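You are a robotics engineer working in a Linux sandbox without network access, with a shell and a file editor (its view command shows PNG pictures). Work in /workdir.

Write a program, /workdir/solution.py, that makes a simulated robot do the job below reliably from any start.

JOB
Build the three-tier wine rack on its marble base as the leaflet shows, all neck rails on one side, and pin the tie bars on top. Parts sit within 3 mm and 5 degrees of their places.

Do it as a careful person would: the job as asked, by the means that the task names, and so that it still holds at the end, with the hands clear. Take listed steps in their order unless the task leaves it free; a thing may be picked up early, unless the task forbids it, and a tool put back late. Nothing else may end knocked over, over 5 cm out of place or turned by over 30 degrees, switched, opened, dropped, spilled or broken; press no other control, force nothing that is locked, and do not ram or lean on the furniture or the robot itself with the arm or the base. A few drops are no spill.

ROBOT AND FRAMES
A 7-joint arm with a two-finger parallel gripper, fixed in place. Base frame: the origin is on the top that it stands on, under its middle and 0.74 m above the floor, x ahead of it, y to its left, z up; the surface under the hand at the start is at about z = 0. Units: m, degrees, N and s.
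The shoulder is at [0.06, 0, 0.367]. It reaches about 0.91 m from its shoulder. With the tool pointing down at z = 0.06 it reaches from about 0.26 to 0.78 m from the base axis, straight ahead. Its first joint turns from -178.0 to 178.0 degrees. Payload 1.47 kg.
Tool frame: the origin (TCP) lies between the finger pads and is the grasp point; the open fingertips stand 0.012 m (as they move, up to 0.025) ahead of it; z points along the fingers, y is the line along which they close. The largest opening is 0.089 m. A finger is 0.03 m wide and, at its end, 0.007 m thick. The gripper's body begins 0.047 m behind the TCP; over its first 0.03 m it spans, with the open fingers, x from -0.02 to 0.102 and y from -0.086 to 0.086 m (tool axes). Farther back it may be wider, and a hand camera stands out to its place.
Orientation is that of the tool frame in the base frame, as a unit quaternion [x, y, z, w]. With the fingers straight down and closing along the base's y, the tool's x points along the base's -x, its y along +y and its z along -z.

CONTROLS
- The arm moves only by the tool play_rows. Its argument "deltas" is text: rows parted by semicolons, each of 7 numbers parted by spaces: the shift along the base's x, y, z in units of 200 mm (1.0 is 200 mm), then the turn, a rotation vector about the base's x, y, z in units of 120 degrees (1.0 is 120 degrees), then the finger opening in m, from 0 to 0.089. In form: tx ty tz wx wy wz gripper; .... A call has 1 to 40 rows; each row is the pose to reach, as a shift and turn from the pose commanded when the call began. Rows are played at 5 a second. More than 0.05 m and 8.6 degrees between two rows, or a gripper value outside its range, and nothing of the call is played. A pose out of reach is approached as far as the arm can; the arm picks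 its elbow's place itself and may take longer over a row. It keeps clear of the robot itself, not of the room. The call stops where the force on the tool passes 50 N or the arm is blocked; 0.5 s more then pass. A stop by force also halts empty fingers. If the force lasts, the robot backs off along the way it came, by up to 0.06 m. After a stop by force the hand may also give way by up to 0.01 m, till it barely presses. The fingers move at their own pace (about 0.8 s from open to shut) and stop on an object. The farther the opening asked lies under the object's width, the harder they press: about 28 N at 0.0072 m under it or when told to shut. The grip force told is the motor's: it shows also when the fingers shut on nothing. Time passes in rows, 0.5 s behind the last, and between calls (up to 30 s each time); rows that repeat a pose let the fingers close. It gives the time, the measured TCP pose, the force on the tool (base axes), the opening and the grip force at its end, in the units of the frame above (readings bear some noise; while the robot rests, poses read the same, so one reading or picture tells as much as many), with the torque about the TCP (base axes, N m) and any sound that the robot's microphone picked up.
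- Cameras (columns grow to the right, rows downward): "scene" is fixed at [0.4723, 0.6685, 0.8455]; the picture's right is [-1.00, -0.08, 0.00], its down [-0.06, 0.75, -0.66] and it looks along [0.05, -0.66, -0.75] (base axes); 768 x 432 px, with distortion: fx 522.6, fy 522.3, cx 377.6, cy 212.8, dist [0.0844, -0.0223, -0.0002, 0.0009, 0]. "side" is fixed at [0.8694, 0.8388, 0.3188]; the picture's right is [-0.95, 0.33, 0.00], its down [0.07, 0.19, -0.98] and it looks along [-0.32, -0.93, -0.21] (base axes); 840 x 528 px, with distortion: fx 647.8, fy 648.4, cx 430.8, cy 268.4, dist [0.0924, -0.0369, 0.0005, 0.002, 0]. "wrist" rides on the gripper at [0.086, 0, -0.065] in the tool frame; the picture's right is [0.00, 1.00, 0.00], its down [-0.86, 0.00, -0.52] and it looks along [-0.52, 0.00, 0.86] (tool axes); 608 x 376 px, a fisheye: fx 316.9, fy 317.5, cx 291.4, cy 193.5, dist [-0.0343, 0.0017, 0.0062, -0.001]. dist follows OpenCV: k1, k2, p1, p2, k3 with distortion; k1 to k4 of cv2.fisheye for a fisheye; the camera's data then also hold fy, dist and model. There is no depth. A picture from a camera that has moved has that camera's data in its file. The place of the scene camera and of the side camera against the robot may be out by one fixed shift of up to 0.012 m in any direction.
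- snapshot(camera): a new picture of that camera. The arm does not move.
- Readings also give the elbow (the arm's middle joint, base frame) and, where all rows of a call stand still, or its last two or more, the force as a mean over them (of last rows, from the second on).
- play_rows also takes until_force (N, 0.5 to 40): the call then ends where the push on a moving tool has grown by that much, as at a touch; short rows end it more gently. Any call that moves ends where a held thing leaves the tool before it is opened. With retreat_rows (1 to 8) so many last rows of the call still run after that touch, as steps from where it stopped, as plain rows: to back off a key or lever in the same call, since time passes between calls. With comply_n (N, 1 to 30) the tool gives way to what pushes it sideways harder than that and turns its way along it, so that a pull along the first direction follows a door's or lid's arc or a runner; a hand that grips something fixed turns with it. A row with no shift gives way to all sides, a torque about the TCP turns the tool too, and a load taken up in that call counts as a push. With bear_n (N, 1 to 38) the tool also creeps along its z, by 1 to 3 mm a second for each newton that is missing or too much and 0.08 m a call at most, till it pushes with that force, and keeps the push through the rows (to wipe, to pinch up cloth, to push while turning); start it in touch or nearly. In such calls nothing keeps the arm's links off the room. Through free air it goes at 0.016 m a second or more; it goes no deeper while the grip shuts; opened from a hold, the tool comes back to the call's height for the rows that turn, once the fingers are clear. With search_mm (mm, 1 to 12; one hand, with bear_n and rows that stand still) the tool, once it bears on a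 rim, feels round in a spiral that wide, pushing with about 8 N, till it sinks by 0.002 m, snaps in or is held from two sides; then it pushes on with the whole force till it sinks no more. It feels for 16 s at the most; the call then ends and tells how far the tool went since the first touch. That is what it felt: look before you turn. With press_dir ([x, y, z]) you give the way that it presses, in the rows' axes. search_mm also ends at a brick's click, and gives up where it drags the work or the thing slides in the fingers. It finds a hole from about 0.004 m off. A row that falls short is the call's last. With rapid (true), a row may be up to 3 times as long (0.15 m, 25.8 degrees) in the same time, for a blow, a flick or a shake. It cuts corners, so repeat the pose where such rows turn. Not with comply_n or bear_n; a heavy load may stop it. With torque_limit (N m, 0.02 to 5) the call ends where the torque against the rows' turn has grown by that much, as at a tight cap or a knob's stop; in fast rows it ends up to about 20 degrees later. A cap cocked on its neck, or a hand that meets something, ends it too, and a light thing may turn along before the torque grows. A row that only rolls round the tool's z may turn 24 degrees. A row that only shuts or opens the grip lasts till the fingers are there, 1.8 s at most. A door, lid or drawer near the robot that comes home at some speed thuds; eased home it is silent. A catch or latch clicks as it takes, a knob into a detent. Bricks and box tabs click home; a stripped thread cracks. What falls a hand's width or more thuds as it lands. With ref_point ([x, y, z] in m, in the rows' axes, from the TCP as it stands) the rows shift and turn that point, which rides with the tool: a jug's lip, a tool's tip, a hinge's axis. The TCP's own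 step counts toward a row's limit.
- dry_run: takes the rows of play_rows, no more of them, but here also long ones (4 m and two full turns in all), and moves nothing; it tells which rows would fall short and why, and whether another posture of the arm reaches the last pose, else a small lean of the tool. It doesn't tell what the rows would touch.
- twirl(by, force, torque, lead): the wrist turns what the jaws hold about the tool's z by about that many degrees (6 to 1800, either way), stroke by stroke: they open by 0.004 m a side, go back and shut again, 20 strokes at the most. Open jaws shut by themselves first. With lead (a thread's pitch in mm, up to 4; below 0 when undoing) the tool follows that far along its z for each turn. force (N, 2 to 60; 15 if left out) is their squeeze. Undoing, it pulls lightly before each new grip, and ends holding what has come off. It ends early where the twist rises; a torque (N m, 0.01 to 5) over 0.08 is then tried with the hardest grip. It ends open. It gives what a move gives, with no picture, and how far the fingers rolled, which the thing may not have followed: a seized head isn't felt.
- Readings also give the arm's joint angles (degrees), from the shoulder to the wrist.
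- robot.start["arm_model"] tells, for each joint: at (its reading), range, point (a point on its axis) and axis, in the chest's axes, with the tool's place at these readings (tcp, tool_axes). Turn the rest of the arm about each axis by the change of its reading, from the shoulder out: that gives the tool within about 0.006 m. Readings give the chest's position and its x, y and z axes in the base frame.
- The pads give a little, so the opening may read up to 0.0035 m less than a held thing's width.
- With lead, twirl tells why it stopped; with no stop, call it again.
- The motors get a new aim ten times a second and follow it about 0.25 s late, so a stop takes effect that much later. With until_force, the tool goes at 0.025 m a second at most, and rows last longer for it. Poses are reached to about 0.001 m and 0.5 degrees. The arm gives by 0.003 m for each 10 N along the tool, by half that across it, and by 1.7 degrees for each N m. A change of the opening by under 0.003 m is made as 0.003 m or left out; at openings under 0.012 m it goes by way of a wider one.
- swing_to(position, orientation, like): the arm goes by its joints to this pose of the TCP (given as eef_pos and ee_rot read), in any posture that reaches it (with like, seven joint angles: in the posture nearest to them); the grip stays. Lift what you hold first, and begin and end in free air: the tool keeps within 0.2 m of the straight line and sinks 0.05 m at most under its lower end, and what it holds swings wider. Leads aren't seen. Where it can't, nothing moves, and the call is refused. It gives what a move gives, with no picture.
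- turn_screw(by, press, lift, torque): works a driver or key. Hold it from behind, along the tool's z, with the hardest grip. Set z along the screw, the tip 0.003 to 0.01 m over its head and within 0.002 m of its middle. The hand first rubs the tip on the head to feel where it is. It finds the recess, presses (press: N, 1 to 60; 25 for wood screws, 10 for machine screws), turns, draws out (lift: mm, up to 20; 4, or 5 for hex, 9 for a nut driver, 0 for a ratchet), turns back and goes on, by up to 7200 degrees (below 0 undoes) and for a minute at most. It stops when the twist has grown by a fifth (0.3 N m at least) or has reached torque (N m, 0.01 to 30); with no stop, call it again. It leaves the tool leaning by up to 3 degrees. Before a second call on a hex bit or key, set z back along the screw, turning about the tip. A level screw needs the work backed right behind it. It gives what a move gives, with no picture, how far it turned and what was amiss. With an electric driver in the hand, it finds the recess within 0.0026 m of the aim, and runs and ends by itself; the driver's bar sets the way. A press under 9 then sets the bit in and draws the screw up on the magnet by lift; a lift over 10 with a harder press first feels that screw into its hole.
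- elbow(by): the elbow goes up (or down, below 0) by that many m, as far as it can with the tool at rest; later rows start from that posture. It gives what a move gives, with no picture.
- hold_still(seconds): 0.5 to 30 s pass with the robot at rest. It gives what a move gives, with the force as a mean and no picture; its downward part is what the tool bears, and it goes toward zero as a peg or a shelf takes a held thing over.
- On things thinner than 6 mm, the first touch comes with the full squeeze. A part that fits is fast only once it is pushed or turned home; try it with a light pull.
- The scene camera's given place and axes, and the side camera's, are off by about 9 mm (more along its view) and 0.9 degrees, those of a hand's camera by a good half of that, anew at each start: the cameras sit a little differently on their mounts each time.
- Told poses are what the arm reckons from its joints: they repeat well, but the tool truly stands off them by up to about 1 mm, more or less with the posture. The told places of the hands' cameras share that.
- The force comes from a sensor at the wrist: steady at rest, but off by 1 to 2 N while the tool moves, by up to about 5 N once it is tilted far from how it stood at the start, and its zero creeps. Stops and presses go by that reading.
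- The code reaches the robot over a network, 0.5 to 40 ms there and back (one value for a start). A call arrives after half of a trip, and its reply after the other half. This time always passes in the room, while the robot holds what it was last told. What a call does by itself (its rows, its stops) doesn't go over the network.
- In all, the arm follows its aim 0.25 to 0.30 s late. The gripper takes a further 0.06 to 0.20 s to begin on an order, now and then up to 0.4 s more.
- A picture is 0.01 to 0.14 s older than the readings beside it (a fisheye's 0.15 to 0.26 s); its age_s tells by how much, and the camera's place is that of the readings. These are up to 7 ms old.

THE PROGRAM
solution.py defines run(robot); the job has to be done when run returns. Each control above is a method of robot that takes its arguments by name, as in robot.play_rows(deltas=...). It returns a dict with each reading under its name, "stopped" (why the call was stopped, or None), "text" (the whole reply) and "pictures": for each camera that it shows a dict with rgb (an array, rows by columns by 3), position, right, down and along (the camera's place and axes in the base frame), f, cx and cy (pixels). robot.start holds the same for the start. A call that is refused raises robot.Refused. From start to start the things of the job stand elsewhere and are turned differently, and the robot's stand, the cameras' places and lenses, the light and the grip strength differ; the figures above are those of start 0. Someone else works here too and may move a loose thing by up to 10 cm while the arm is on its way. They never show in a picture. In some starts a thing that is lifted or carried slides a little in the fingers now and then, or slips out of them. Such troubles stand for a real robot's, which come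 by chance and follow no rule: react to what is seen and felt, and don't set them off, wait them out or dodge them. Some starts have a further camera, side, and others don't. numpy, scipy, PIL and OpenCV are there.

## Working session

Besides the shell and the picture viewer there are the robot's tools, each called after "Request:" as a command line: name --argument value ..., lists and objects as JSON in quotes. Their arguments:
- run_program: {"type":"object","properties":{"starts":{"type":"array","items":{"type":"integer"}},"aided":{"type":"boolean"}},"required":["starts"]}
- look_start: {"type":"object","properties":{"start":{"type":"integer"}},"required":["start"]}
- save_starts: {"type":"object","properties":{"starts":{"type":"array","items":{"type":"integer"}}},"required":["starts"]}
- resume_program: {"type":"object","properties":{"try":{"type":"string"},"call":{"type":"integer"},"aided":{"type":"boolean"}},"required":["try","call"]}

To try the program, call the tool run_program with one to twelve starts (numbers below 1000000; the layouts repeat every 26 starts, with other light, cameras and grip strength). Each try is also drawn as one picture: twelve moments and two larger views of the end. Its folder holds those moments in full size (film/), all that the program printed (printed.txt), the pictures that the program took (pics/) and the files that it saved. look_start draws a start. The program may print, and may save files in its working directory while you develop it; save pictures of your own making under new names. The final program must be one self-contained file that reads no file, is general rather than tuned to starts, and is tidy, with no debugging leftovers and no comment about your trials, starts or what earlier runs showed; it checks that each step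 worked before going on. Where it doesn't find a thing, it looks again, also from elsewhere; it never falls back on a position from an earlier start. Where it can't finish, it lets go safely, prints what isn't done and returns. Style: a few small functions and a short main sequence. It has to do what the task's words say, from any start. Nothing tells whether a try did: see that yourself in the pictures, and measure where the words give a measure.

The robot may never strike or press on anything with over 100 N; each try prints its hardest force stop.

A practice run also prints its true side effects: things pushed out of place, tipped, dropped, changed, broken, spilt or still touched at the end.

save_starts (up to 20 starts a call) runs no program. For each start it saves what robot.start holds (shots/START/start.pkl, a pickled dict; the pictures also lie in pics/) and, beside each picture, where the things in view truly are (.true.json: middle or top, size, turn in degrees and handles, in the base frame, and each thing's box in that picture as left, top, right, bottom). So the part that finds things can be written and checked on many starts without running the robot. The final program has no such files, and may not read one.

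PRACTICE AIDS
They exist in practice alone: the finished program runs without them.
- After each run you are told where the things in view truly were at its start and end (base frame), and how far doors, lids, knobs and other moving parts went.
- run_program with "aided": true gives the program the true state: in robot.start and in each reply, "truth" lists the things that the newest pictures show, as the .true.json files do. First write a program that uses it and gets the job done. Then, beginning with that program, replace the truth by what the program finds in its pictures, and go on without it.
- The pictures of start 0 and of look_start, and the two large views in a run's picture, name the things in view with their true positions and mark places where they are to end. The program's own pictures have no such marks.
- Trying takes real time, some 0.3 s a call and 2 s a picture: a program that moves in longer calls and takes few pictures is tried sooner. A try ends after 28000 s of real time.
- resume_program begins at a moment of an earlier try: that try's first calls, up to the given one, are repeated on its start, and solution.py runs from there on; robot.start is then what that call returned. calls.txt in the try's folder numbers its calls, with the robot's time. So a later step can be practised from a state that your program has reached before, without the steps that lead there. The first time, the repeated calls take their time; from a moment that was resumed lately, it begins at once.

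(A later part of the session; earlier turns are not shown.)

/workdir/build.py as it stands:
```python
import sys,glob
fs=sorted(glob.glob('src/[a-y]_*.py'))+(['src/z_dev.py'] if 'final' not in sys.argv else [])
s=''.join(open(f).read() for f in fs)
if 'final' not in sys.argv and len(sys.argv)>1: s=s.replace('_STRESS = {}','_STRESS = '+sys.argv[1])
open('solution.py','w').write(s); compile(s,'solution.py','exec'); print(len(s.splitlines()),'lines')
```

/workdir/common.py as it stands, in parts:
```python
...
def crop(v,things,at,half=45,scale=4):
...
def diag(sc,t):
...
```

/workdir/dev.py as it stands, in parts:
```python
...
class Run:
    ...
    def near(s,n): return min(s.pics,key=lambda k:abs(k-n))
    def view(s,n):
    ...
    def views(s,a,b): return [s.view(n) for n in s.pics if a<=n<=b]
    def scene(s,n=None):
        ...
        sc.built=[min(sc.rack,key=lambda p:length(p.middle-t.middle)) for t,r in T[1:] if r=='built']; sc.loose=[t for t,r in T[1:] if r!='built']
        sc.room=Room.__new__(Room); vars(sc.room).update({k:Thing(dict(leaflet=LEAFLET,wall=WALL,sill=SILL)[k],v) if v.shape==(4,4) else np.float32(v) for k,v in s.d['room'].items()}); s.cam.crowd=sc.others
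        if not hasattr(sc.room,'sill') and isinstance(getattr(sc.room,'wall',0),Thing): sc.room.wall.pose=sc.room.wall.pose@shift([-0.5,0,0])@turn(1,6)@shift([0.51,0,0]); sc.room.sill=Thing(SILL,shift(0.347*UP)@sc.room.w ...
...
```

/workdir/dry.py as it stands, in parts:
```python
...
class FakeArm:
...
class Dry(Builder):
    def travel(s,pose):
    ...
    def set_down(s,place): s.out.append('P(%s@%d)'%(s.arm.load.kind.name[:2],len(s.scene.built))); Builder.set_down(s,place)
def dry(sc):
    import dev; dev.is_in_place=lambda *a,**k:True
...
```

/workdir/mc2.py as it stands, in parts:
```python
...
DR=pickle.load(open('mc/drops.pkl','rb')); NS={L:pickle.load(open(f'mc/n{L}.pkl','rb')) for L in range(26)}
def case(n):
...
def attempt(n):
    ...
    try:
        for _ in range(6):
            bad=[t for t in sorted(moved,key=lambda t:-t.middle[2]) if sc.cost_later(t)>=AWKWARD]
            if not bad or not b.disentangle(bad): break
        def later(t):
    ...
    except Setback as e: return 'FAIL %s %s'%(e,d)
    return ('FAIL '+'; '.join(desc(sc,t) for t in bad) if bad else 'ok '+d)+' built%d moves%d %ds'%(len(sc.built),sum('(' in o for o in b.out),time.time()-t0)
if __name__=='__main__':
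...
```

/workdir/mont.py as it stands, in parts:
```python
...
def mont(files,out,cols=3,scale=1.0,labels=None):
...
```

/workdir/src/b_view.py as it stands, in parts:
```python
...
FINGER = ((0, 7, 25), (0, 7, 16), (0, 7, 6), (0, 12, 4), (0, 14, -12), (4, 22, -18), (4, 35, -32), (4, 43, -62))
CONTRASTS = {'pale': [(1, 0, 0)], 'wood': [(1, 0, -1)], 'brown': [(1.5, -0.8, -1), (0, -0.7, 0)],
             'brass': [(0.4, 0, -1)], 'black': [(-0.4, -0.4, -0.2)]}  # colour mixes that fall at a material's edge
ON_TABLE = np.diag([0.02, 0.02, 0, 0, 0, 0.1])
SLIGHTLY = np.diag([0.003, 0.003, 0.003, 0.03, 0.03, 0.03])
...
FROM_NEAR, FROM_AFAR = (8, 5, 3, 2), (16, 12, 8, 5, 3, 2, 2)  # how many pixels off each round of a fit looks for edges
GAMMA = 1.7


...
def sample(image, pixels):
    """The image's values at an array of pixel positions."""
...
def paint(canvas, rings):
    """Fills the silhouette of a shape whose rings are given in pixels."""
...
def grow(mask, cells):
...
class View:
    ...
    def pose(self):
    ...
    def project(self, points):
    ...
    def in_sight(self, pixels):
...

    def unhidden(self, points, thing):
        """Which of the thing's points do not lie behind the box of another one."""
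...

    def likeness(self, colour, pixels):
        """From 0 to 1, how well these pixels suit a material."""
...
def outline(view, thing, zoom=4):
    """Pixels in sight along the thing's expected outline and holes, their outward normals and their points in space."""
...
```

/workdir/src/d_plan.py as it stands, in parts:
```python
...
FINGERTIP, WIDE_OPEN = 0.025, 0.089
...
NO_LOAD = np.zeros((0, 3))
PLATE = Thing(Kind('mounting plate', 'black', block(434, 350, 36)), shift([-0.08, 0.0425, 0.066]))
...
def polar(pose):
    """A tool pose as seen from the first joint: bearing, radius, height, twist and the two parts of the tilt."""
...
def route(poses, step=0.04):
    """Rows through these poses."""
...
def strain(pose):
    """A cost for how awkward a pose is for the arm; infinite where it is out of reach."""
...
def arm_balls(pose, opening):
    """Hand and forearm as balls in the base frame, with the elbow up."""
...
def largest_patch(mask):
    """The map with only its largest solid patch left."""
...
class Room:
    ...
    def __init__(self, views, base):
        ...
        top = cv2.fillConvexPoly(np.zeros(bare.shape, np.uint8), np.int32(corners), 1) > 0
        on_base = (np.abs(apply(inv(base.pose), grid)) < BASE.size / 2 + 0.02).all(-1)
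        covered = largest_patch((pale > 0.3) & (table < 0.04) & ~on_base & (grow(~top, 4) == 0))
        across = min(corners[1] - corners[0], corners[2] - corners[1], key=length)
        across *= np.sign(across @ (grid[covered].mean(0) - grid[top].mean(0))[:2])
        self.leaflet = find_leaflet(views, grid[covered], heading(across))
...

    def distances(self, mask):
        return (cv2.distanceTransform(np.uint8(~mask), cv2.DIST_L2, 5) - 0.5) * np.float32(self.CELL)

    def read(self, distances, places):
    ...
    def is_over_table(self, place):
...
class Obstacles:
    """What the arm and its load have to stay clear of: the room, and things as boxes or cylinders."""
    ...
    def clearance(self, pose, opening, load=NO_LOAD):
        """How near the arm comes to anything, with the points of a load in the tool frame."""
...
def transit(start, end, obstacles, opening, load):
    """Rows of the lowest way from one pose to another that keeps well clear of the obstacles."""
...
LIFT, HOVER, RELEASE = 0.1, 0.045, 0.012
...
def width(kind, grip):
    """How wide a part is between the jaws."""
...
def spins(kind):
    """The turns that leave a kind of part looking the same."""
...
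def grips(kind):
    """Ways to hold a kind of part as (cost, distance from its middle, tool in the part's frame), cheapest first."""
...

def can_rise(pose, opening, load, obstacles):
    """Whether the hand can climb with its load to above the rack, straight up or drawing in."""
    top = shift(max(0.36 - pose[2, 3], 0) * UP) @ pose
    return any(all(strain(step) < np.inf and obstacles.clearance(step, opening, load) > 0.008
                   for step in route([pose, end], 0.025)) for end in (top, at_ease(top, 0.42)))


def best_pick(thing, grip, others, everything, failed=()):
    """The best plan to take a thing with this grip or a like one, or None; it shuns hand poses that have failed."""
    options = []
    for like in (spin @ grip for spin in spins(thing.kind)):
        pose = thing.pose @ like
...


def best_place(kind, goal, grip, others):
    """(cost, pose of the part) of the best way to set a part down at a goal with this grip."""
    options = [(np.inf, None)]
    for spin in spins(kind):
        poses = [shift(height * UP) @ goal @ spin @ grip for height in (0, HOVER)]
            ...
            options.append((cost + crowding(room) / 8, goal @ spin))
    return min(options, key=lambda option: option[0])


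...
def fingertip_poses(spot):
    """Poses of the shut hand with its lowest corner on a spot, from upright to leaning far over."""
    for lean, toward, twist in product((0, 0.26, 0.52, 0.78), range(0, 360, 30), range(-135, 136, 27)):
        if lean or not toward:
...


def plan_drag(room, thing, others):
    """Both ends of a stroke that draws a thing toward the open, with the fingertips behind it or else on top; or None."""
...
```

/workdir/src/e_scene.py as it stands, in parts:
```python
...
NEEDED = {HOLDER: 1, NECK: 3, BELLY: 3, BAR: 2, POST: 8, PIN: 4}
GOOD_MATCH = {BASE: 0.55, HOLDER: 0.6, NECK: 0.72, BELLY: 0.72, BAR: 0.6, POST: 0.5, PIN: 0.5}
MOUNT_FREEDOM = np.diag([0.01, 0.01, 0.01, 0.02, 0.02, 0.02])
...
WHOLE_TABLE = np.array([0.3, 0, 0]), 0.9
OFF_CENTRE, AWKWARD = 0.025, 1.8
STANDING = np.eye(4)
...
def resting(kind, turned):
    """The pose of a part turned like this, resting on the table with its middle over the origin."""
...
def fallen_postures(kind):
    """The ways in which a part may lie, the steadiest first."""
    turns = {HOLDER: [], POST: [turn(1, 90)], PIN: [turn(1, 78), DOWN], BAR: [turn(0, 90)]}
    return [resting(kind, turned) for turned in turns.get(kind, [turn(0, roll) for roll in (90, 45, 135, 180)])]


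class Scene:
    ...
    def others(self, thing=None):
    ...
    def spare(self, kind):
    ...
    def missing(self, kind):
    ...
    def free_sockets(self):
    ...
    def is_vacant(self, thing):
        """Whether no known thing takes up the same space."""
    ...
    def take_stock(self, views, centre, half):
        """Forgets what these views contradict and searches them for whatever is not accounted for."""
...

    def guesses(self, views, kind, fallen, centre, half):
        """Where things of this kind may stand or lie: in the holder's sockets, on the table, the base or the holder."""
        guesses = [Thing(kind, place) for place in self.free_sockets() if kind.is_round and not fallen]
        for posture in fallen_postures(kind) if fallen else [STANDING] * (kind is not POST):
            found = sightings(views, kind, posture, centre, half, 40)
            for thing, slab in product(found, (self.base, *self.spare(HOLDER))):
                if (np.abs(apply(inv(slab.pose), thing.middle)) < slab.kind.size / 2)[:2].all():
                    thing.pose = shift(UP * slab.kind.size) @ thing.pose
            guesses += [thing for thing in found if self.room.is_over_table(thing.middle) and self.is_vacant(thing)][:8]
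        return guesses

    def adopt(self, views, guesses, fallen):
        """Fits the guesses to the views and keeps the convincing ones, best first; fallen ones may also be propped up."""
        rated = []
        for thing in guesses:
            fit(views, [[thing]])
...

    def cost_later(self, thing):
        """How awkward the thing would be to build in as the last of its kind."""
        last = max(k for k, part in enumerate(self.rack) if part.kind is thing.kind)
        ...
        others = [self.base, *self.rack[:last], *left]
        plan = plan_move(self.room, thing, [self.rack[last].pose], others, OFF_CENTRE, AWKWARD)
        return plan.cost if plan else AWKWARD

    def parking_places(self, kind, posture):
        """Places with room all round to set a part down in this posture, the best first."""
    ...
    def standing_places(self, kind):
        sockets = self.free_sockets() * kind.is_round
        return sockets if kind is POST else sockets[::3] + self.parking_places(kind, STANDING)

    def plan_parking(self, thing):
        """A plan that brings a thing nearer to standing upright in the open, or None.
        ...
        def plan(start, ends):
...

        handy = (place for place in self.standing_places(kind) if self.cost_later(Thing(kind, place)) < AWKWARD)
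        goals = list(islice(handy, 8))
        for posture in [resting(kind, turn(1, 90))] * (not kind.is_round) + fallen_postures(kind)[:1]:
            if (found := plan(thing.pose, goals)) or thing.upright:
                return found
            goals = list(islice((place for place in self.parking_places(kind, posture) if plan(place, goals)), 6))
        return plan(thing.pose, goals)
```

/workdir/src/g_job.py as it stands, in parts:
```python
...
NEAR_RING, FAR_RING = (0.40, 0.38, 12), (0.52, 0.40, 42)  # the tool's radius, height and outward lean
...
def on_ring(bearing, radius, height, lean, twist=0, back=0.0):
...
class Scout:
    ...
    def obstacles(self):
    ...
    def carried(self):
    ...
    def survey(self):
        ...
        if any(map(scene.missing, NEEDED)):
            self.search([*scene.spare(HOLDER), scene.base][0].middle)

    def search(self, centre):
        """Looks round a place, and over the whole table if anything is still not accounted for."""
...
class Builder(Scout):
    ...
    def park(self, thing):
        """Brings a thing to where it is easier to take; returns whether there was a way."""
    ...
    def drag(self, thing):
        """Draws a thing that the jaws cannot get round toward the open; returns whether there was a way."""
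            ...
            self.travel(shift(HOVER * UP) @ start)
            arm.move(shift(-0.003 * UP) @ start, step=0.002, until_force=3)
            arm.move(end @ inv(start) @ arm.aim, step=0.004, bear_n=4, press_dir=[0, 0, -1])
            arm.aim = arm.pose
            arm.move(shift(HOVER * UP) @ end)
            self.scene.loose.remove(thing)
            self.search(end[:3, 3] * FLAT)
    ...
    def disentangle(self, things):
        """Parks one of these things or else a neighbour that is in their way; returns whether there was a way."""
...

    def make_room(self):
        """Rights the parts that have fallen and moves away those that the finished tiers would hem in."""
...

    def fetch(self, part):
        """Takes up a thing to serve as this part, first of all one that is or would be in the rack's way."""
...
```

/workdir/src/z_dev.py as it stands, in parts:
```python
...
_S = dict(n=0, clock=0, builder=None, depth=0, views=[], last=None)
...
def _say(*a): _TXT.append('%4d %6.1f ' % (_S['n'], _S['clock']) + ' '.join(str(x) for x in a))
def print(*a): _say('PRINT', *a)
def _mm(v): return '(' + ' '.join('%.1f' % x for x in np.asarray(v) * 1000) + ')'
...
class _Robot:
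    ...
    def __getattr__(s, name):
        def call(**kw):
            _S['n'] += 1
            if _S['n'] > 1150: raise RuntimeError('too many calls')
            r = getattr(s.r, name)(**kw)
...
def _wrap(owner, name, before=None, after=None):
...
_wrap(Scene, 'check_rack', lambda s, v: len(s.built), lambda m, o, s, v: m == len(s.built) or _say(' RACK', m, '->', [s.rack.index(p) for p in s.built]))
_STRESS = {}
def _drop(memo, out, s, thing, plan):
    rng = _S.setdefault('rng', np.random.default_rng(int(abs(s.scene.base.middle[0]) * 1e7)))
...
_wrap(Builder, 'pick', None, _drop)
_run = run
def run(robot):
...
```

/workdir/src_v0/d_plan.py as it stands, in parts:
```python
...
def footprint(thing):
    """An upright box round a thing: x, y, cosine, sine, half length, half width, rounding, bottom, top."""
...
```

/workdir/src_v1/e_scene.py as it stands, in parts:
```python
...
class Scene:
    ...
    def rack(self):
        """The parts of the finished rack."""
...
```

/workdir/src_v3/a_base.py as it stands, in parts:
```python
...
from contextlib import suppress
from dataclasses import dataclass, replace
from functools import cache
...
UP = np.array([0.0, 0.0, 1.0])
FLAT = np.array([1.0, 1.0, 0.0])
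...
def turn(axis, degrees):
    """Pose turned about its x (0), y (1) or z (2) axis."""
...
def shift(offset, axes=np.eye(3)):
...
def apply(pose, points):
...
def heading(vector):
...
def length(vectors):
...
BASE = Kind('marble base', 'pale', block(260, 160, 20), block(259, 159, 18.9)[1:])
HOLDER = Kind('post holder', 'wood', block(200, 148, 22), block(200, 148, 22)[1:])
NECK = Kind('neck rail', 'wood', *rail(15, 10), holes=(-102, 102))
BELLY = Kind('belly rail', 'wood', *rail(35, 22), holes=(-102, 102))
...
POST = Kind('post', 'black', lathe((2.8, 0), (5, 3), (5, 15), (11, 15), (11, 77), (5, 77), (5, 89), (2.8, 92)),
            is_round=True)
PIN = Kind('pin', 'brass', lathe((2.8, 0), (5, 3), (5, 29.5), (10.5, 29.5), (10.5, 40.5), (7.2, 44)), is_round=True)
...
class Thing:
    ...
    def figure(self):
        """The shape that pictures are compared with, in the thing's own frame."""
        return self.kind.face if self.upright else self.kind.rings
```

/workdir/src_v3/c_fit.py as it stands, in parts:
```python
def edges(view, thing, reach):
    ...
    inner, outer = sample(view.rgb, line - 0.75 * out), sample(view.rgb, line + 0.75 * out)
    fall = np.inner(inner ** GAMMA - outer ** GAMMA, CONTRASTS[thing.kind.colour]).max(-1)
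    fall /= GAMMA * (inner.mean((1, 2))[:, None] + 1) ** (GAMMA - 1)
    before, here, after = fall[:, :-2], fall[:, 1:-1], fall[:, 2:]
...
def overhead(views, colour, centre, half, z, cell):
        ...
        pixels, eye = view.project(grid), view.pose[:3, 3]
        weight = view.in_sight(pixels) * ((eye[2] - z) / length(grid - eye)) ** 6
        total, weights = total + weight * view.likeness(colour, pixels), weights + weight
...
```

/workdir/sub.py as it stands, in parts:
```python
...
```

```bash
cd /workdir; cat > e.py <<'E'
from sub import *
sub(D,"range(0, 360, 30), range(-135, 136, 27)):","range(0, 360, 30), sorted(range(-125, 126, 25), key=abs)):")
sub(G,"""            arm.move(shift(-0.003 * UP) @ start, step=0.002, until_force=3)
            arm.move(end @ inv(start) @ arm.aim, step=0.004, bear_n=4, press_dir=[0, 0, -1])
            arm.aim = arm.pose
            arm.move(shift(HOVER * UP) @ end)
""","""            if arm.move(shift(0.004 * UP) @ start, step=0.004, until_force=6):
                arm.play([start] * 3 + route(stroke, 0.004), bear_n=4, press_dir=[0, 0, -1])
            arm.aim = arm.pose
            arm.move(shift(HOVER * UP) @ arm.pose)
""")
sub(D,"""        on_base = (np.abs(apply(inv(base.pose), grid)) < BASE.size / 2 + 0.02).all(-1)
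        covered = largest_patch((pale > 0.3) & (table < 0.04) & ~on_base & (grow(~top, 4) == 0))
""","""        paper = largest_patch((pale > 0.3) & (table < 0.04) & ~self.footprint([base]) & (grow(~top, 4) == 0))
""")
s=open(D).read().replace("grid[covered]","grid[paper]"); open(D,'w').write(s)
sub(D,"""    def distances(self, mask):""",'''    def footprint(self, things):
        canvas = np.zeros((round(2 * self.HALF / self.CELL),) * 2, np.uint8)
        for thing in things:
            paint(canvas, (apply(thing.pose, thing.kind.rings)[..., :2] + self.HALF) / self.CELL)
        return grow(canvas, 5) > 0

    def account_for(self, things):
        """Takes known things off the map of clutter, as they will not stay there."""
        self.clutter = self.distances((self.clutter < 0) & ~self.footprint(things))

    def distances(self, mask):''')
sub(G,"""            self.search([*scene.spare(HOLDER), scene.base][0].middle)
""","""            self.search([*scene.spare(HOLDER), scene.base][0].middle)
        scene.room.account_for(scene.loose)
""")
sub(E_,"def cost_later(self, thing):","def cost_later(self, thing, bound=AWKWARD):")
sub(E_,'''"""How awkward the thing would be to build in as the last of its kind."""''','''"""How awkward, up to a bound, the thing would be to build in as the last of its kind."""''')
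sub(E_,"""others, OFF_CENTRE, AWKWARD)
        return plan.cost if plan else AWKWARD""","""others, OFF_CENTRE, bound)
        return plan.cost if plan else bound""")
s=open(E_).read().rstrip('\n')+'''

    def is_barred_by_rack(self, thing):
        without = copy(self)
        without.built = []
        return bool(self.built and without.plan_parking(thing))


'''
open(E_,'w').write(s)
sub(A,"from dataclasses","from copy import copy\nfrom dataclasses")
s=open(G).read(); a=s.index("    def make_room"); b=s.index("    def fetch")
s=s[:a]+'''    def take_down(self):
        """Takes the last part off the rack again; returns whether there was a way."""
        self.scene.loose.append(copy(self.scene.built.pop()))
        return self.park(self.scene.loose[-1])

    def make_room(self):
        """Rights the parts that have fallen and moves away those that the finished tiers would hem in."""
        scene = self.scene
        for attempt in range(40):
            parts = sorted((thing for thing in scene.loose if thing.kind is not HOLDER), key=lambda t: -t.middle[2])
            awkward = [thing for thing in parts if scene.cost_later(thing) >= AWKWARD]
            if not self.disentangle(awkward):
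                stranded = [thing for thing in awkward if scene.cost_later(thing, np.inf) == np.inf]
                dragged = attempt % 20 < 8 and any(map(self.drag, stranded))
                if not (dragged or any(map(scene.is_barred_by_rack, stranded)) and self.take_down()):
                    break
        self.has_room = True

'''+s[b:]
open(G,'w').write(s)
sub('src/z_dev.py',"_STRESS = {}","""_wrap(None, 'plan_drag', None, lambda m, o, r, t, *a: _say(' DRAG', t.kind.name, _mm(t.middle), o and (_mm((o[1] - o[0])[:3, 3]), np.round(polar(o[0]), 2).tolist())))
_wrap(Builder, 'take_down', lambda s: _say(' PRINT take down', len(s.scene.built)))
_STRESS = {}""")
sub('dry.py',"def dry(sc):","""    def drag(s,t):
        st=plan_drag(s.scene.room,t,s.scene.others(t))
        if st:
            s.arm.opening=0; s.travel(shift(HOVER*UP)@st[0]); d=(st[1]-st[0])[:3,3]; ax=t.long_axis*FLAT; low=arm_balls(st[0],0)[:,2].min()<t.points[:,2].min()+0.006
            t.pose=shift(0.6*d if low else 0.23*d+0.77*ax*(ax@d) if t.kind.is_round else d)@t.pose; s.arm.aim=s.arm.pose=shift(HOVER*UP)@st[1]; s.out.append('rake' if low else 'drag')
        return bool(st)
def dry(sc):""")
sub('mc2.py',"""        for _ in range(6):""","""        for k in range(30):""")
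sub('mc2.py',"""            if not bad or not b.disentangle(bad): break""","""            if not b.disentangle(bad):
                st=[t for t in bad if sc.cost_later(t,np.inf)==np.inf]
                if not(k%20<8 and any(map(b.drag,st)) or any(map(sc.is_barred_by_rack,st)) and b.take_down()): break""")
sub('mc2.py',"""' built%d moves%d %ds'%(len(sc.built),sum('(' in o for o in b.out),time.time()-t0)""","""' built%d>%d moves%d %s %ds'%(len(DR[n]['state']['built']),len(sc.built),sum('(' in o for o in b.out),''.join(o[0] for o in b.out if o in('rake','drag')),time.time()-t0)""")
E
python3 e.py; cat mc/r0.txt mc/r1.txt | grep FAIL | sort -n | awk '{printf "%s,",$1}' > mc/fails.txt; export OMP_NUM_THREADS=1 OPENBLAS_NUM_THREADS=1; (python3 mc2.py "[$(cat mc/fails.txt)]" > mc/s0.txt 2>&1 &) ; cat > t19.py <<'E'
from mc2 import *
from t15 import unravel
sc,m=case(0); diag(sc,m[0]); unravel(sc,m[0])
import dry,dev
for n in (71,265,334):
    sc,m=case(n); t=m[0]; a=FakeArm(); a.aim=a.pose=on_ring(0,*NEAR_RING); b=Dry(a); b.scene=sc; b.out=[]
    def tr(s,e,ob,op,load):
        try: return transit(s,e,ob,op,load)
        except Setback:
            print(n,len(load),'op',op)
            for p in (s,e): print('  ',np.round(polar(p),2).tolist(),[round(ob.clearance(shift(z*UP)@p,op,load)*1000) for z in np.arange(0,.3,.025)],why(sc,p,op))
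            raise
    dry.transit=tr
    try:
        for _ in range(3): b.disentangle([t])
    except Setback: pass
E
python3 t19.py
```

```text
neck rail [0.403 0.092 0.02 ] {'strain': 3381, 'pick': 123, 'clear pin': 14, 'clear table': 17, 'clear neck rail': 57, 'clear marble base': 8} (np.float64(0.005), [22.06, 0.47, 0.04, 20.07, -0.12, 0.33])
neck rail [0.403 0.092 0.02 ] up -1.00 later 1.80
   None 8.1 s
71 0 op 0.034
   [-10.66, 0.49, 0.09, 43.66, -0.54, 0.57] [6, 6, 6, -1, -1, -1, 4, 8, 26, 26, 26, 26] [(0.006, 'neck rail', 100), (0.0258, 'wall', 186)]
   [-13.35, 0.47, 0.29, -133.65, 0.57, -0.54] [23, 48, 72, 97, 122, 147, 172, 197, 215, 223, 223, 223] [(0.0229, 'neck rail', 4), (0.2077, 'window sill', 85)]
265 375 op 0.022
   [-39.83, 0.56, 0.13, -47.17, -0.58, -0.53] [68, 91, 114, 139, 147, 152, 158, 151, 143, 140, 139, 139] [(0.0, 'post', 10), (0.0677, 'pin', 5)]
   [-76.48, 0.45, 0.13, -32.0, 0.42, 0.67] [9, -10, -18, -18, -18, -6, 9, 9, 9, 9, 9, 9] [(0.0088, 'window sill', 186), (0.009, 'wall', 186)]
334 174 op 0.022
   [-6.0, 0.61, 0.34, -0.0, 0.0, -0.79] [122, 133, 133, 138, 147, 159, 174, 191, 210, 230, 251, 273] [(0.0, 'belly rail', 80), (0.1732, 'neck rail', 187)]
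   [-90.0, 0.45, 0.09, -0.0, -0.0, 0.79] [14, 11, 5, -10, -13, -13, -10, 4, 14, 14, 14, 14] [(0.014, 'wall', 186), (0.0166, 'window sill', 187)]
```

```bash
cd /workdir; cat > t19.py <<'E'
from mc2 import *
sc,m=case(0); t=m[0]; others=sc.others(t); around,ev=Obstacles(sc.room,others),Obstacles(sc.room,others+[t])
print(heading(t.long_axis)-polar(shift(t.middle))[0])
P=sc.parking_places(NECK,resting(NECK,turn(1,90))); print(len(P))
for cost,d,g in grips(NECK):
    if abs(g[0,2])>0.6 and (p:=best_pick(t,g,around,ev)): print(np.round(apply(g,UP*FINGERTIP)*1000),np.round(g[:3,2],1),sum(best_place(NECK,x,g,around)[0]<np.inf for x in P),end=' | ')
E
python3 t19.py; cat mc/s0.txt
```

```text
27.1296825671796
40
```

```bash
cd /workdir; cat > t19.py <<'E'
from mc2 import *
sc,m=case(0); t=m[0]; others=sc.others(t); around,ev=Obstacles(sc.room,others),Obstacles(sc.room,others+[t])
for cost,d,g in grips(NECK):
  for s in spins(NECK):
    P=t.pose@s@g
    if abs(g[0,2])>0.6 and strain(P)<9 and abs(apply(P,UP*FINGERTIP)[2]-0.0185)<0.001: print(np.round(polar(P),2).tolist(),why(sc,P,0.032))
E
python3 t19.py; cat mc/s0.txt
```

```text
[16.15, 0.37, 0.04, 25.98, -0.34, 0.71] [(-0.019, 'neck rail', 168), (-0.0069, 'marble base', 170)]
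[18.34, 0.4, 0.04, 23.79, -0.32, 0.72] [(-0.0068, 'neck rail', 162), (-0.0015, 'table', 172)]
[13.56, 0.34, 0.04, 28.58, -0.38, 0.69] [(-0.019, 'neck rail', 168), (-0.018, 'marble base', 176)]
[8.91, 0.3, 0.04, 33.22, -0.43, 0.66] [(-0.019, 'neck rail', 168), (-0.0186, 'marble base', 176)]
[20.92, 0.45, 0.04, 21.21, -0.28, 0.73] [(-0.002, 'neck rail', 177), (-0.0015, 'table', 172)]
[5.05, 0.27, 0.04, 37.08, -0.47, 0.63] [(-0.019, 'marble base', 176), (-0.019, 'neck rail', 168)]
[22.35, 0.48, 0.04, 19.78, -0.27, 0.74] [(-0.0124, 'neck rail', 177), (-0.0015, 'table', 172)]
```

```bash
cd /workdir; cat > e.py <<'E'
from sub import *
sub(E_,"for roll in (90, 45, 135, 180)]","for roll in (90, 180, 45, 135)]")
sub(E_,"""        goals = list(islice(handy, 8))
        for posture in [resting(kind, turn(1, 90))] * (not kind.is_round) + fallen_postures(kind)[:1]:
            if (found := plan(thing.pose, goals)) or thing.upright:
                return found
            goals = list(islice((place for place in self.parking_places(kind, posture) if plan(place, goals)), 6))
        return plan(thing.pose, goals)
""","""        goals = list(islice(handy, 8))
        for posture in [resting(kind, turn(1, 90))] * (not kind.is_round) + fallen_postures(kind)[:2]:
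            if (found := plan(thing.pose, goals)) or thing.upright:
                return found
            goals += list(islice((place for place in self.parking_places(kind, posture) if plan(place, goals)), 6))
        return plan(thing.pose, goals)
""")
sub(E_,"""        handy = (place""","""        if not self.can_lift(thing):
            return None
        handy = (place""")
sub(E_,"""    def plan_parking(self, thing):""","""    def can_lift(self, thing):
        around, everything = Obstacles(self.room, self.others(thing)), Obstacles(self.room, self.others())
        return any(best_pick(thing, grip, around, everything) for _, _, grip in grips(thing.kind))

    def plan_parking(self, thing):""")
sub(E_,"""        sockets = self.free_sockets() * kind.is_round
        return sockets if kind is POST else sockets[::3] + self.parking_places(kind, STANDING)""",
"""        sockets = self.free_sockets() * kind.is_round
        return sockets if kind is POST else sockets[::2] + self.parking_places(kind, STANDING)""")
sub(D,"""obstacles.clearance(step, opening, load) > 0.008
""","""obstacles.clearance(step, opening, load) > margin
""")
sub(D,"def can_rise(pose, opening, load, obstacles):","def can_rise(pose, opening, load, obstacles, margin=0.008):")
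sub(D,"""    options = [(np.inf, None)]
    for spin in spins(kind):""","""    options = []
    for spin in spins(kind):""")
sub(D,"""    return min(options, key=lambda option: option[0])
""","""    for cost, pose in sorted(options, key=lambda option: option[0]):
        if cost < np.inf and can_rise(shift(HOVER * UP) @ pose @ grip, width(kind, grip), NO_LOAD, others, 0.003):
            return cost, pose
    return np.inf, None
""")
E
python3 e.py; sleep 420; cat mc/s0.txt
```

```text
0 nec FAIL neck  up-1.0 z0 b(176 232) r0.48 built0>0 moves1 drrrrrr 122s
9 pos ok post up0.0 z0 b(-144 -15) r0.32 built9>9 moves2 ddd 48s
10 pos ok post up0.0 z0 b(-89 -98) r0.42 built10>10 moves2 d 40s
14 tie FAIL tie b up0.0 z0 b(-138 -16) r0.33 built14>14 moves0  116s
```

```bash
cd /workdir; pkill -f mc2.py; export OMP_NUM_THREADS=1 OPENBLAS_NUM_THREADS=1; (python3 mc2.py "[$(cat mc/fails.txt)][::2]" > mc/s0.txt 2>&1 &) ; cat > t19.py <<'E'
from mc2 import *
import cProfile,pstats
p=cProfile.Profile(); p.enable(); print(attempt(14)); p.disable(); pstats.Stats(p).sort_stats('cumtime').print_stats(22)
E
python3 t19.py | cut -c1-120 | grep -v "^$"
```

```text
FAIL tie b up0.0 z0 b(-138 -16) r0.33 built14>14 moves0  0s
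         419845 function calls (419843 primitive calls) in 0.461 seconds
   Ordered by: cumulative time
   List reduced from 167 to 22 due to restriction <22>
   ncalls  tottime  percall  cumtime  percall filename:lineno(function)
        1    0.000    0.000    0.461    0.461 /workdir/mc2.py:11(attempt)
     2740    0.022    0.000    0.411    0.000 <string>:708(best_pick)
      6/4    0.000    0.000    0.311    0.078 {built-in method builtins.any}
        2    0.000    0.000    0.299    0.150 <string>:958(plan_parking)
        2    0.000    0.000    0.299    0.150 <string>:954(can_lift)
     1802    0.001    0.000    0.299    0.000 <string>:956(<genexpr>)
     1464    0.012    0.000    0.258    0.000 <string>:592(clearance)
        1    0.000    0.000    0.158    0.158 <string>:1318(disentangle)
        1    0.000    0.000    0.157    0.157 <string>:1295(park)
        3    0.002    0.001    0.147    0.049 <string>:741(plan_move)
        1    0.000    0.000    0.142    0.142 <string>:978(is_barred_by_rack)
     1464    0.016    0.000    0.120    0.000 <string>:511(arm_balls)
     2916    0.005    0.000    0.115    0.000 <string>:479(strain)
     2922    0.031    0.000    0.105    0.000 <string>:466(forearm)
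        2    0.000    0.000    0.093    0.047 <string>:929(cost_later)
     1640    0.075    0.000    0.075    0.000 <string>:587(distances)
    11905    0.008    0.000    0.060    0.000 <string>:70(length)
        1    0.000    0.000    0.054    0.054 /workdir/mc2.py:23(later)
     1532    0.012    0.000    0.052    0.000 <string>:431(polar)
     6301    0.022    0.000    0.033    0.000 <string>:42(turn)
```

```bash
cd /workdir; cat > e.py <<'E'
from sub import *
sub(E_,"return bool(self.built and without.plan_parking(thing))","return bool(self.built and (without.plan_parking(thing) or plan_drag(self.room, thing, without.others(thing))))")
E
python3 e.py; cat > t19.py <<'E'
from mc2 import *
from collections import Counter
C=Counter()
for n in range(560):
    sc,m=case(n)
    if not m: C['same',]+=1
    for t in m:
        z=t.points[:,2].min(); on=lambda s:(np.abs(apply(inv(s.pose),t.middle))<s.kind.size/2)[:2].all()
        where='high' if z>0.03 else 'base' if on(sc.base) and z>0.004 else 'holder' if on(sc.spare(HOLDER)[0]) and z>0.004 else 'table'
        if where=='base': where+='0' if len(sc.built)<2 else '1' if len(sc.built)<7 else '2'
        dev=min(np.degrees(np.arccos(np.clip(max((P@s)[2,:3]@t.pose[2,:3] for s in spins(t.kind)),-1,1))) for P in [STANDING]+fallen_postures(t.kind)[:2])
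        C[t.kind.name[-4:],where,'flat' if dev<9 else 'tilt']+=1
print(' | '.join('%s %d'%(' '.join(k),v) for k,v in sorted(C.items())))
E
python3 t19.py; cat mc/s0.txt
```

```text
 bar base1 tilt 1 |  bar high flat 4 |  bar holder flat 1 |  bar table flat 32 |  bar table tilt 5 | pin base2 flat 2 | pin high flat 3 | pin holder flat 4 | pin table flat 68 | pin table tilt 5 | post base1 flat 3 | post base1 tilt 6 | post base2 flat 2 | post high flat 4 | post holder flat 29 | post holder tilt 4 | post table flat 65 | post table tilt 20 | rail base0 flat 11 | rail base1 flat 3 | rail base1 tilt 1 | rail base2 flat 6 | rail high flat 2 | rail high tilt 1 | rail holder flat 1 | rail table flat 69 | rail table tilt 19 | same 203
```

```bash
cd /workdir; cat > e.py <<'E'
from sub import *
sub(B,'''    def unhidden(self, points, thing):''','''    def sight_down_to(self, z):
        """The pixels in sight that no known thing above this height takes up."""
        hidden = 1 - self.sight
        for thing in self.camera.crowd(None):
            if thing.points[:, 2].max() > z and apply(inv(self.pose), thing.points)[:, 2].min() > 0:
                paint(hidden, self.project(apply(thing.pose, thing.kind.rings)))
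        return 1 - hidden

    def unhidden(self, points, thing):''')
sub(C,"weight = view.in_sight(pixels) * (","weight = sample(view.sight_down_to(z - 0.004), pixels) * (")
s=open(E_).read(); a=s.index("    def guesses"); b=s.index("    def adopt")
s=s[:a]+'''    def guesses(self, views, kind, fallen, centre, half):
        """Where things of this kind may stand or lie: in sockets, on the table, the holder, the base or the top tier."""
        guesses = [Thing(kind, place) for place in self.free_sockets() if kind.is_round and not fallen]
        top_rail = [part for part in self.built if part.kind is NECK][-1:]
        floors = [(slab, slab.points[:, 2].max()) for slab in (self.base, *self.spare(HOLDER))]
        floors += [(self.base, part.points[:, 2].max()) for part in top_rail]
        for posture in fallen_postures(kind) if fallen else [STANDING] * (kind is not POST):
            found = sightings(views, kind, posture, centre, half, 40)
            guesses += [thing for thing in found if self.room.is_over_table(thing.middle) and self.is_vacant(thing)][:8]
            for slab, z in floors * (kind is not HOLDER):
                found = sightings(views, kind, shift(z * UP) @ posture, slab.middle, 0.28, 40)
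                guesses += [thing for thing in found if slab.is_under(thing.middle) and self.is_vacant(thing)][:4]
        return guesses

'''+s[b:]
open(E_,'w').write(s)
sub(A,'''        return self.kind.face if self.upright else self.kind.rings
''','''        return self.kind.face if self.upright else self.kind.rings

    def is_under(self, place):
        return (np.abs(apply(inv(self.pose), place)) < self.kind.size / 2)[:2].all()
''')
s=open('src/z_dev.py').read(); a=s.index("def _drop"); b=s.index("_run = run")
s=s[:a]+'''def _drop(s, goal, support):
    rng = _S.setdefault('rng', np.random.default_rng(int(abs(s.scene.base.middle[0]) * 1e7)))
    thing, arm = s.arm.load, s.arm
    if _S.get('drops', 0) < _STRESS.get('most', 0) and rng.random() < _STRESS.get(thing.kind.name, 0):
        _S['drops'] = _S.get('drops', 0) + 1
        end = shift(HOVER * UP) @ best_place(thing.kind, goal, arm.grip, s.obstacles())[1] @ arm.grip
        rows = transit(arm.aim, end, s.obstacles(), arm.opening, s.carried())
        rows = rows[:max(1, int(len(rows) * rng.uniform(*_STRESS.get('share', (0.1, 0.9)))))]
        arm.play(rows + rows[-1:])
        _say(' TESTDROP', thing.kind.name, 'b', _mm(apply(inv(s.scene.base.pose), thing.middle)))
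        arm.jaws = arm.opening + 0.006
        try: arm.play([shift(rng.normal(0, 0.004, 3) * FLAT + 0.005 * UP) @ arm.aim] * 2); arm.set_jaws(0)
        finally: arm.jaws = 0
_wrap(Builder, 'place', _drop)
'''+s[b:]
s=s.replace("_S['n'] > 1150","_S['n'] > 1400")
open('src/z_dev.py','w').write(s)
sub('dev.py',"s.cam.crowd=sc.others","s.cam.crowd=lambda t:[PLATE,*sc.others(t)]")
E
python3 e.py; cat > t20.py <<'E'
# replay of the first stock-taking
from dev import *
for s in map(int,sys.argv[1:]):
    r=Run(s); sc=r.scene(r.first+25); ref=sc.loose; sc=r.scene(r.first); sc.loose=[]; V=r.views(2,r.first-1); t0=time.time()
    sc.take_stock(V,*WHOLE_TABLE); print(s,[k.name for k in NEEDED if sc.missing(k)],'odd',[(t.kind.name,np.round(t.middle,3).tolist()) for t in sc.loose if min(length(t.middle-o.middle) for o in ref if o.kind is t.kind)>0.005 and t.kind not in(NECK,BELLY) or t.middle[2]>0.06],'pins',[round(float(match(V,t)),2) for t in sc.spare(PIN)],'%ds'%(time.time()-t0),flush=True)
E
python3 t20.py 259 233 261 262; cat mc/s0.txt
```

```text
259 [] odd [('pin', [0.398, -0.082, 0.022])] pins [0.91, 0.84, 0.83, 0.53] 25s
233 [] odd [] pins [0.89, 0.88, 0.83, 0.54] 17s
261 [] odd [] pins [0.95, 0.94, 0.94, 0.86] 17s
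262 [] odd [] pins [0.87, 0.87, 0.84, 0.81] 17s
0 nec ok neck  up-1.0 z0 b(18 109) r0.36; pin up0.2 z0 b(-10 149) r0.31 built0>0 moves3  33s
10 pos ok post up0.0 z0 b(-89 -98) r0.42 built10>10 moves2 d 24s
```

```bash
cd /workdir; cat > t19.py <<'E'
from dev import *
ims=[]
for s,ns in ((259,(8,10,45,53,55,464,468)),(233,(8,10,12))):
  r=Run(s); sc=r.scene(118); t=min(sc.spare(PIN),key=lambda t:length(t.middle))
  for n in ns:
    v=r.view(r.near(n)); ims.append(np.uint8(np.clip(crop(v,[t],t.middle,25,6)*1.5,0,255))); e,nn,P=outline(v,t)
    if len(e): print(s,n,round(match([v],t),2),np.isnan(edges(v,t,3)[2]).mean().round(2),np.round(sample(v.rgb,(e-2*nn)[:,None]).mean((0,1))),np.round(sample(v.rgb,(e+2*nn)[:,None]).mean((0,1))),v.likeness('brass',(e-2*nn)[:,None]).mean().round(2))
mont(ims,'v/a.png',5)
E
python3 t19.py
```

```text
259 8 0.48 0.06 [77. 67. 38.] [36. 41. 40.] 0.77
259 10 0.12 0.42 [104.  92.  53.] [36. 41. 41.] 0.74
259 45 0.36 0.22 [59. 52. 28.] [29. 34. 34.] 0.72
259 53 0.12 0.42 [57. 50. 27.] [26. 32. 32.] 0.72
259 55 0.39 0.22 [61. 53. 29.] [31. 35. 36.] 0.71
259 464 0.31 0.2 [75. 65. 37.] [35. 40. 40.] 0.77
259 468 0.16 0.34 [80. 68. 38.] [32. 37. 37.] 0.76
233 8 0.33 0.18 [117. 102.  60.] [42. 46. 45.] 0.74
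233 10 0.33 0.18 [117. 102.  60.] [42. 46. 45.] 0.74
233 12 0.55 0.06 [89. 76. 44.] [56. 63. 63.] 0.74
```

View /workdir/v/a.png

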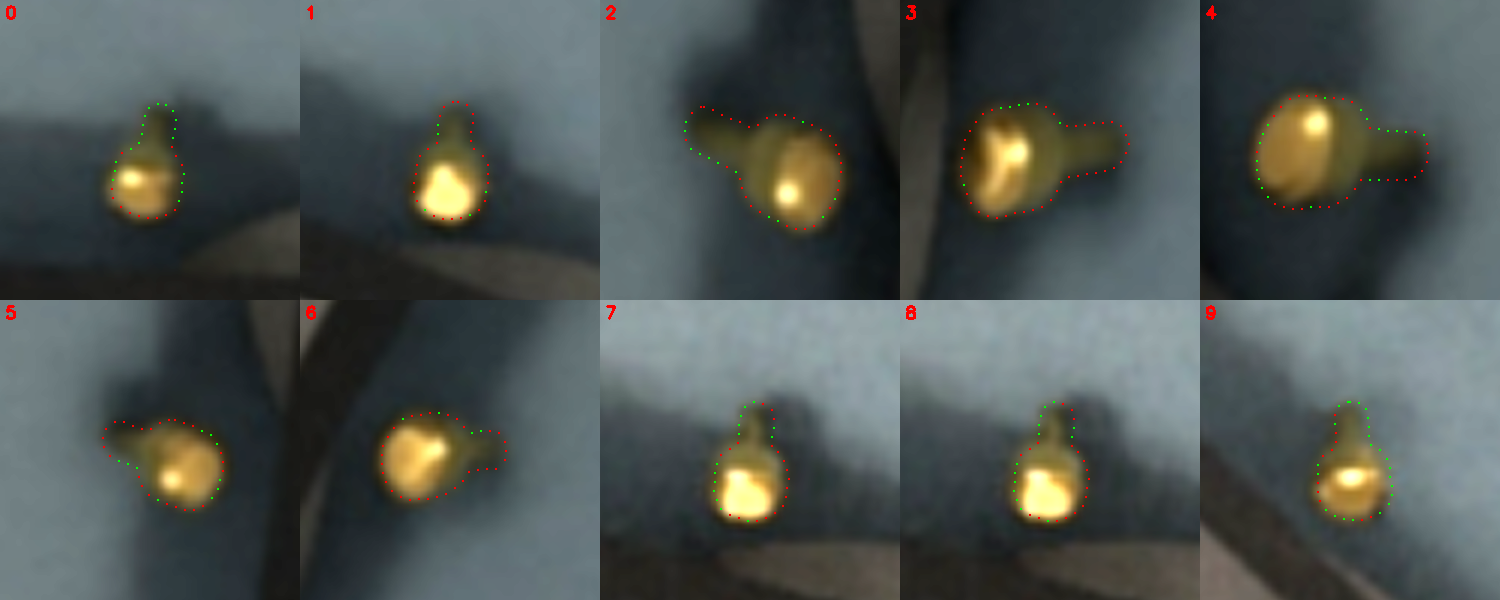

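```bash
cd /workdir; cat > t19.py <<'E'
from dev import *
import dev
sets={'stand':[],'shadow':[],'lying':[],'built':[],'empty':[],'held':[],'phantom':[]}
for s in (259,233,261,262,264,265,254,257,260):
    r=Run('016_start264' if s==264 else s); sc=r.scene(118); V=r.views(2,r.first-1)
    for t in sc.spare(PIN): sets['shadow' if length(t.middle)<0.18 else 'stand'].append((r,sc.others(t),V,t))
    if s==259: t=min(sc.spare(PIN),key=lambda t:length(t.middle)); sets['shadow'].append((r,sc.others(t),r.views(462,468),t))
    rng=np.random.default_rng(0); h=sc.spare(HOLDER)[0]
    for k in range(6): sets['phantom'].append((r,sc.others(),V,Thing(PIN,(h if k%2 else sc.spare(NECK)[0]).pose@shift([*rng.uniform(-.1,.1,1),rng.uniform(-1,1)*(0.07 if k%2 else 0.02),0.022]))))
    sc=r.scene(); V=[r.view(n) for n in sorted(r.pics)[-3:]]
    if len(sc.built)==20:
        for t in sc.built[16:]: sets['built'].append((r,sc.others(t),V,t))
    for n in r.pics:
        st=r.pics[n][6]
        if any(k=='pin' and (x=='held' or p[2,2]<0.5) for k,p,x in st):
            v=r.view(n)
            if v.held and v.held.kind is PIN:
                sets['held'].append((r,[o for o in v.crowd if o is not v.held],[v],v.held)); nb=sum(x[2]=='built' for x in st)-1
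                if nb<19 and nb>=16: sets['empty'].append((r,v.crowd,[v],sc.rack[19]))
            else:
                for t in v.crowd:
                    if t.kind is PIN and not t.upright and length(t.middle-v.tool[:3,3])<0.15: sets['lying'].append((r,[o for o in v.crowd if o is not t],[v],t))
print({k:len(v) for k,v in sets.items()})
for g,mix in ((1.7,[(0.4,0,-1)]),(1,[(0.5,0,-1)]),(0.5,[(0.7,0,-1)]),(0.2,[(0.85,0,-1)]),(0.2,[(0.4,0.5,-1)]),(0.5,[(0.3,0.5,-1)]),(0.2,[(0.6,0.9,-1.6)]),(1,[(0.2,0.5,-1)])):
    dev.GAMMA=g; CONTRASTS['brass']=mix; out=[]
    for k,S in sets.items():
        m=[]; d=[]
        for r,crowd,V,t in S[:14]:
            r.cam.crowd=lambda x:[PLATE,*crowd]; x=Thing(PIN,t.pose); fit(V,[[x]],freedom=SLIGHTLY/2 if k in('built','empty','held') else ON_TABLE); m.append(match(V,x)); d.append(length(x.middle-t.middle)*1000)
        out.append('%s %.2f/%.2f'%(k[:3],np.mean(m),max(m) if k in('empty','phantom') else min(m))+(' d%.1f'%np.mean(d) if k in('stand','built','held') else ''))
    print(g,mix,' | '.join(out),flush=True)
E
python3 t19.py; cat mc/s0.txt
```

```text
{'stand': 34, 'shadow': 3, 'lying': 13, 'built': 24, 'empty': 31, 'held': 39, 'phantom': 54}
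1.7 [(0.4, 0, -1)] sta 0.87/0.80 d0.2 | sha 0.42/0.24 | lyi 0.59/0.00 | bui 0.63/0.38 d0.5 | emp 0.02/0.15 | hel 0.51/0.24 d0.6 | pha 0.13/0.23
1 [(0.5, 0, -1)] sta 0.88/0.80 d0.3 | sha 0.55/0.45 | lyi 0.66/0.00 | bui 0.64/0.49 d0.5 | emp 0.03/0.18 | hel 0.52/0.21 d0.8 | pha 0.15/0.25
0.5 [(0.7, 0, -1)] sta 0.82/0.75 d0.4 | sha 0.64/0.55 | lyi 0.67/0.00 | bui 0.64/0.58 d0.5 | emp 0.03/0.12 | hel 0.55/0.27 d1.0 | pha 0.17/0.28
0.2 [(0.85, 0, -1)] sta 0.77/0.68 d0.5 | sha 0.66/0.58 | lyi 0.70/0.00 | bui 0.61/0.53 d0.6 | emp 0.02/0.10 | hel 0.54/0.24 d1.0 | pha 0.18/0.28
0.2 [(0.4, 0.5, -1)] sta 0.75/0.67 d0.5 | sha 0.64/0.54 | lyi 0.69/0.00 | bui 0.62/0.53 d0.6 | emp 0.01/0.09 | hel 0.50/0.21 d1.0 | pha 0.17/0.30
0.5 [(0.3, 0.5, -1)] sta 0.80/0.72 d0.4 | sha 0.64/0.54 | lyi 0.66/0.00 | bui 0.65/0.58 d0.6 | emp 0.01/0.09 | hel 0.52/0.27 d1.0 | pha 0.16/0.27
0.2 [(0.6, 0.9, -1.6)] sta 0.75/0.68 d0.5 | sha 0.68/0.63 | lyi 0.69/0.00 | bui 0.62/0.56 d0.6 | emp 0.03/0.13 | hel 0.51/0.23 d1.0 | pha 0.20/0.34
1 [(0.2, 0.5, -1)] sta 0.87/0.79 d0.3 | sha 0.59/0.44 | lyi 0.64/0.00 | bui 0.70/0.58 d0.5 | emp 0.01/0.09 | hel 0.51/0.24 d0.7 | pha 0.15/0.24
0 nec ok neck  up-1.0 z0 b(18 109) r0.36; pin up0.2 z0 b(-10 149) r0.31 built0>0 moves3  33s
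10 pos ok post up0.0 z0 b(-89 -98) r0.42 built10>10 moves2 d 24s
```

```bash
cd /workdir; pkill -f mc2.py; cat > e.py <<'E'
from sub import *
s=open(B).read(); a=s.index("CONTRASTS = "); b=s.index("ON_TABLE")
s=s[:a]+"""# The gamma and the colour mixes that fall most sharply at the edge of each material.
CONTRASTS = {'pale': (1.7, [(1, 0, 0)]), 'wood': (1.7, [(1, 0, -1)]), 'brown': (1.7, [(1.5, -0.8, -1), (0, -0.7, 0)]),
             'brass': (0.6, [(0.3, 0.5, -1)]), 'black': (1.7, [(-0.4, -0.4, -0.2)])}
"""+s[b:].replace("GAMMA = 1.7\n","")
open(B,'w').write(s)
sub(C,"""    fall = np.inner(inner ** GAMMA - outer ** GAMMA, CONTRASTS[thing.kind.colour]).max(-1)
    fall /= GAMMA * (inner.mean((1, 2))[:, None] + 1) ** (GAMMA - 1)""","""    gamma, mixes = CONTRASTS[thing.kind.colour]
    fall = np.inner(inner ** gamma - outer ** gamma, mixes).max(-1)
    fall /= gamma * (inner.mean((1, 2))[:, None] + 1) ** (gamma - 1)""")
sub(E_,"POST: 0.5, PIN: 0.5}","POST: 0.5, PIN: 0.45}")
sub(E_,"""            found = sightings(views, kind, posture, centre, half, 40)
            guesses += [thing for thing in found if self.room.is_over_table(thing.middle) and self.is_vacant(thing)][:8]
""","""            found = [thing for thing in sightings(views, kind, posture, centre, half, 40)
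                     if self.room.is_over_table(thing.middle) and not any(s.is_under(thing.middle) for s, _ in floors)]
            guesses += islice(filter(self.is_vacant, found), 8)
""")
E
python3 e.py; cat > t19.py <<'E'
from mc2 import *
import dev
T=time.time()
def w(o,n):
    f=getattr(o,n)
    def g(s,*a):
        t=time.time(); r=f(s,*a)
        if time.time()-t>2 or n=='park': print(n,[x.kind.name for x in a[:1]],len(getattr(s,'scene',s).built),r if not hasattr(r,'cost') else 1,'%ds'%(time.time()-t),end=' | ',flush=True)
        return r
    setattr(o,n,g)
w(Dry,'park'); w(Dry,'drag'); w(Scene,'is_barred_by_rack'); w(Scene,'cost_later')
print(attempt(int(sys.argv[1])))
E
export OMP_NUM_THREADS=1 OPENBLAS_NUM_THREADS=1; (python3 t20.py 259 233 264 > o1.txt &); timeout 300 python3 t19.py 16; cat o1.txt
```

```text
park ['pin'] 16 False 0s | drag ['pin'] 16 False 2s | is_barred_by_rack ['pin'] 16 True 11s | park ['tie bar'] 15 True 1s | park ['pin'] 15 False 0s | drag ['pin'] 15 False 2s | is_barred_by_rack ['pin'] 15 True 11s | park ['tie bar'] 14 True 1s | park ['pin'] 14 False 0s | drag ['pin'] 14 False 2s | is_barred_by_rack ['pin'] 14 True 14s | park ['belly rail'] 13 True 0s | park ['pin'] 13 False 0s | drag ['pin'] 13 False 2s | is_barred_by_rack ['pin'] 13 True 11s | park ['neck rail'] 12 True 0s | park ['pin'] 12 False 0s | drag ['pin'] 12 False 2s | is_barred_by_rack ['pin'] 12 True 11s | park ['post'] 11 True 1s | park ['pin'] 11 False 0s | drag ['pin'] 11 False 2s | is_barred_by_rack ['pin'] 11 True 12s | park ['post'] 10 True 1s | park ['pin'] 10 False 0s | drag ['pin'] 10 False 2s | is_barred_by_rack ['pin'] 10 True 11s | park ['post'] 9 True 0s | park ['pin'] 9 False 0s | drag ['pin'] 9 False 2s | is_barred_by_rack ['pin'] 9 True 13s | park ['post']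 8 True 1s | park ['pin'] 8 False 0s | is_barred_by_rack ['pin'] 8 True 11s | park ['belly rail'] 7 True 0s | park ['pin'] 7 False 0s | is_barred_by_rack ['pin'] 7 True 12s | park ['neck rail'] 6 True 0s | park ['pin'] 6 False 0s | is_barred_by_rack ['pin'] 6 True 11s | park ['post'] 5 True 1s | park ['pin'] 5 False 0s | is_barred_by_rack ['pin'] 5 True 12s | park ['post'] 4 True 1s | park ['pin'] 4 False 0s | is_barred_by_rack ['pin'] 4 True 12s | park ['post'] 3 True 1s | park ['pin'] 3 False 0s | is_barred_by_rack ['pin'] 3 True 12s | park ['post'] 2 True 1s | park ['pin'] 2 False 0s | is_barred_by_rack ['pin'] 2 True 12s | park ['belly rail'] 1 True 0s | park ['pin'] 1 False 0s | is_barred_by_rack ['pin'] 1 True 13s | park ['neck rail'] 0 True 1s | park ['pin'] 0 True 14s | park ['pin'] 0 True 7s | ok pin up0.2 z20 b(6 29) r0.39 built16>0 moves18  269s
259 [] odd [] pins [0.82, 0.77, 0.76, 0.61] 15s
233 [] odd [] pins [0.84, 0.82, 0.81, 0.76] 15s
264 [] odd [] pins [0.85, 0.81, 0.78, 0.7] 15s
```

```bash
cd /workdir; cat > e.py <<'E'
from sub import *
s=open(G).read(); a=s.index("        scene = self.scene\n        for attempt in range(40)"); b=s.index("        self.has_room = True\n\n    def fetch")
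s=s[:a]+'''        scene, strokes_left = self.scene, 6
        for _ in range(40):
            parts = sorted((thing for thing in scene.loose if thing.kind is not HOLDER), key=lambda t: -t.middle[2])
            awkward = [thing for thing in parts if scene.cost_later(thing) >= AWKWARD]
            if self.disentangle(awkward):
                continue
            stranded = [thing for thing in awkward if scene.cost_later(thing, np.inf) == np.inf]
            if strokes_left and any(map(self.drag, stranded)):
                strokes_left -= 1
            elif any(map(scene.is_barred_by_rack, stranded)) and self.take_down():
                strokes_left += 1
            else:
                break
'''+s[b:]
open(G,'w').write(s)
sub('mc2.py',"for k in range(30):","left=6\n        for k in range(30):")
sub('mc2.py',"if not(k%20<8 and any(map(b.drag,st)) or any(map(sc.is_barred_by_rack,st)) and b.take_down()): break","""if left and any(map(b.drag,st)): left-=1
                elif (len(sc.built)<len(DR[n]['state']['built']) and st and sc.built or any(map(sc.is_barred_by_rack,st))) and b.take_down(): left+=1
                else: break""")
E
python3 e.py; python3 build.py "{'most':3,'post':0.1,'pin':0.35,'tie bar':0.3,'neck rail':0.08,'belly rail':0.08,'share':(0.3,0.95)}"; export OMP_NUM_THREADS=1 OPENBLAS_NUM_THREADS=1; (nice python3 mc2.py "[$(cat mc/fails.txt)]" > mc/s0.txt 2>&1 &)
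```

```text
1527 lines
```

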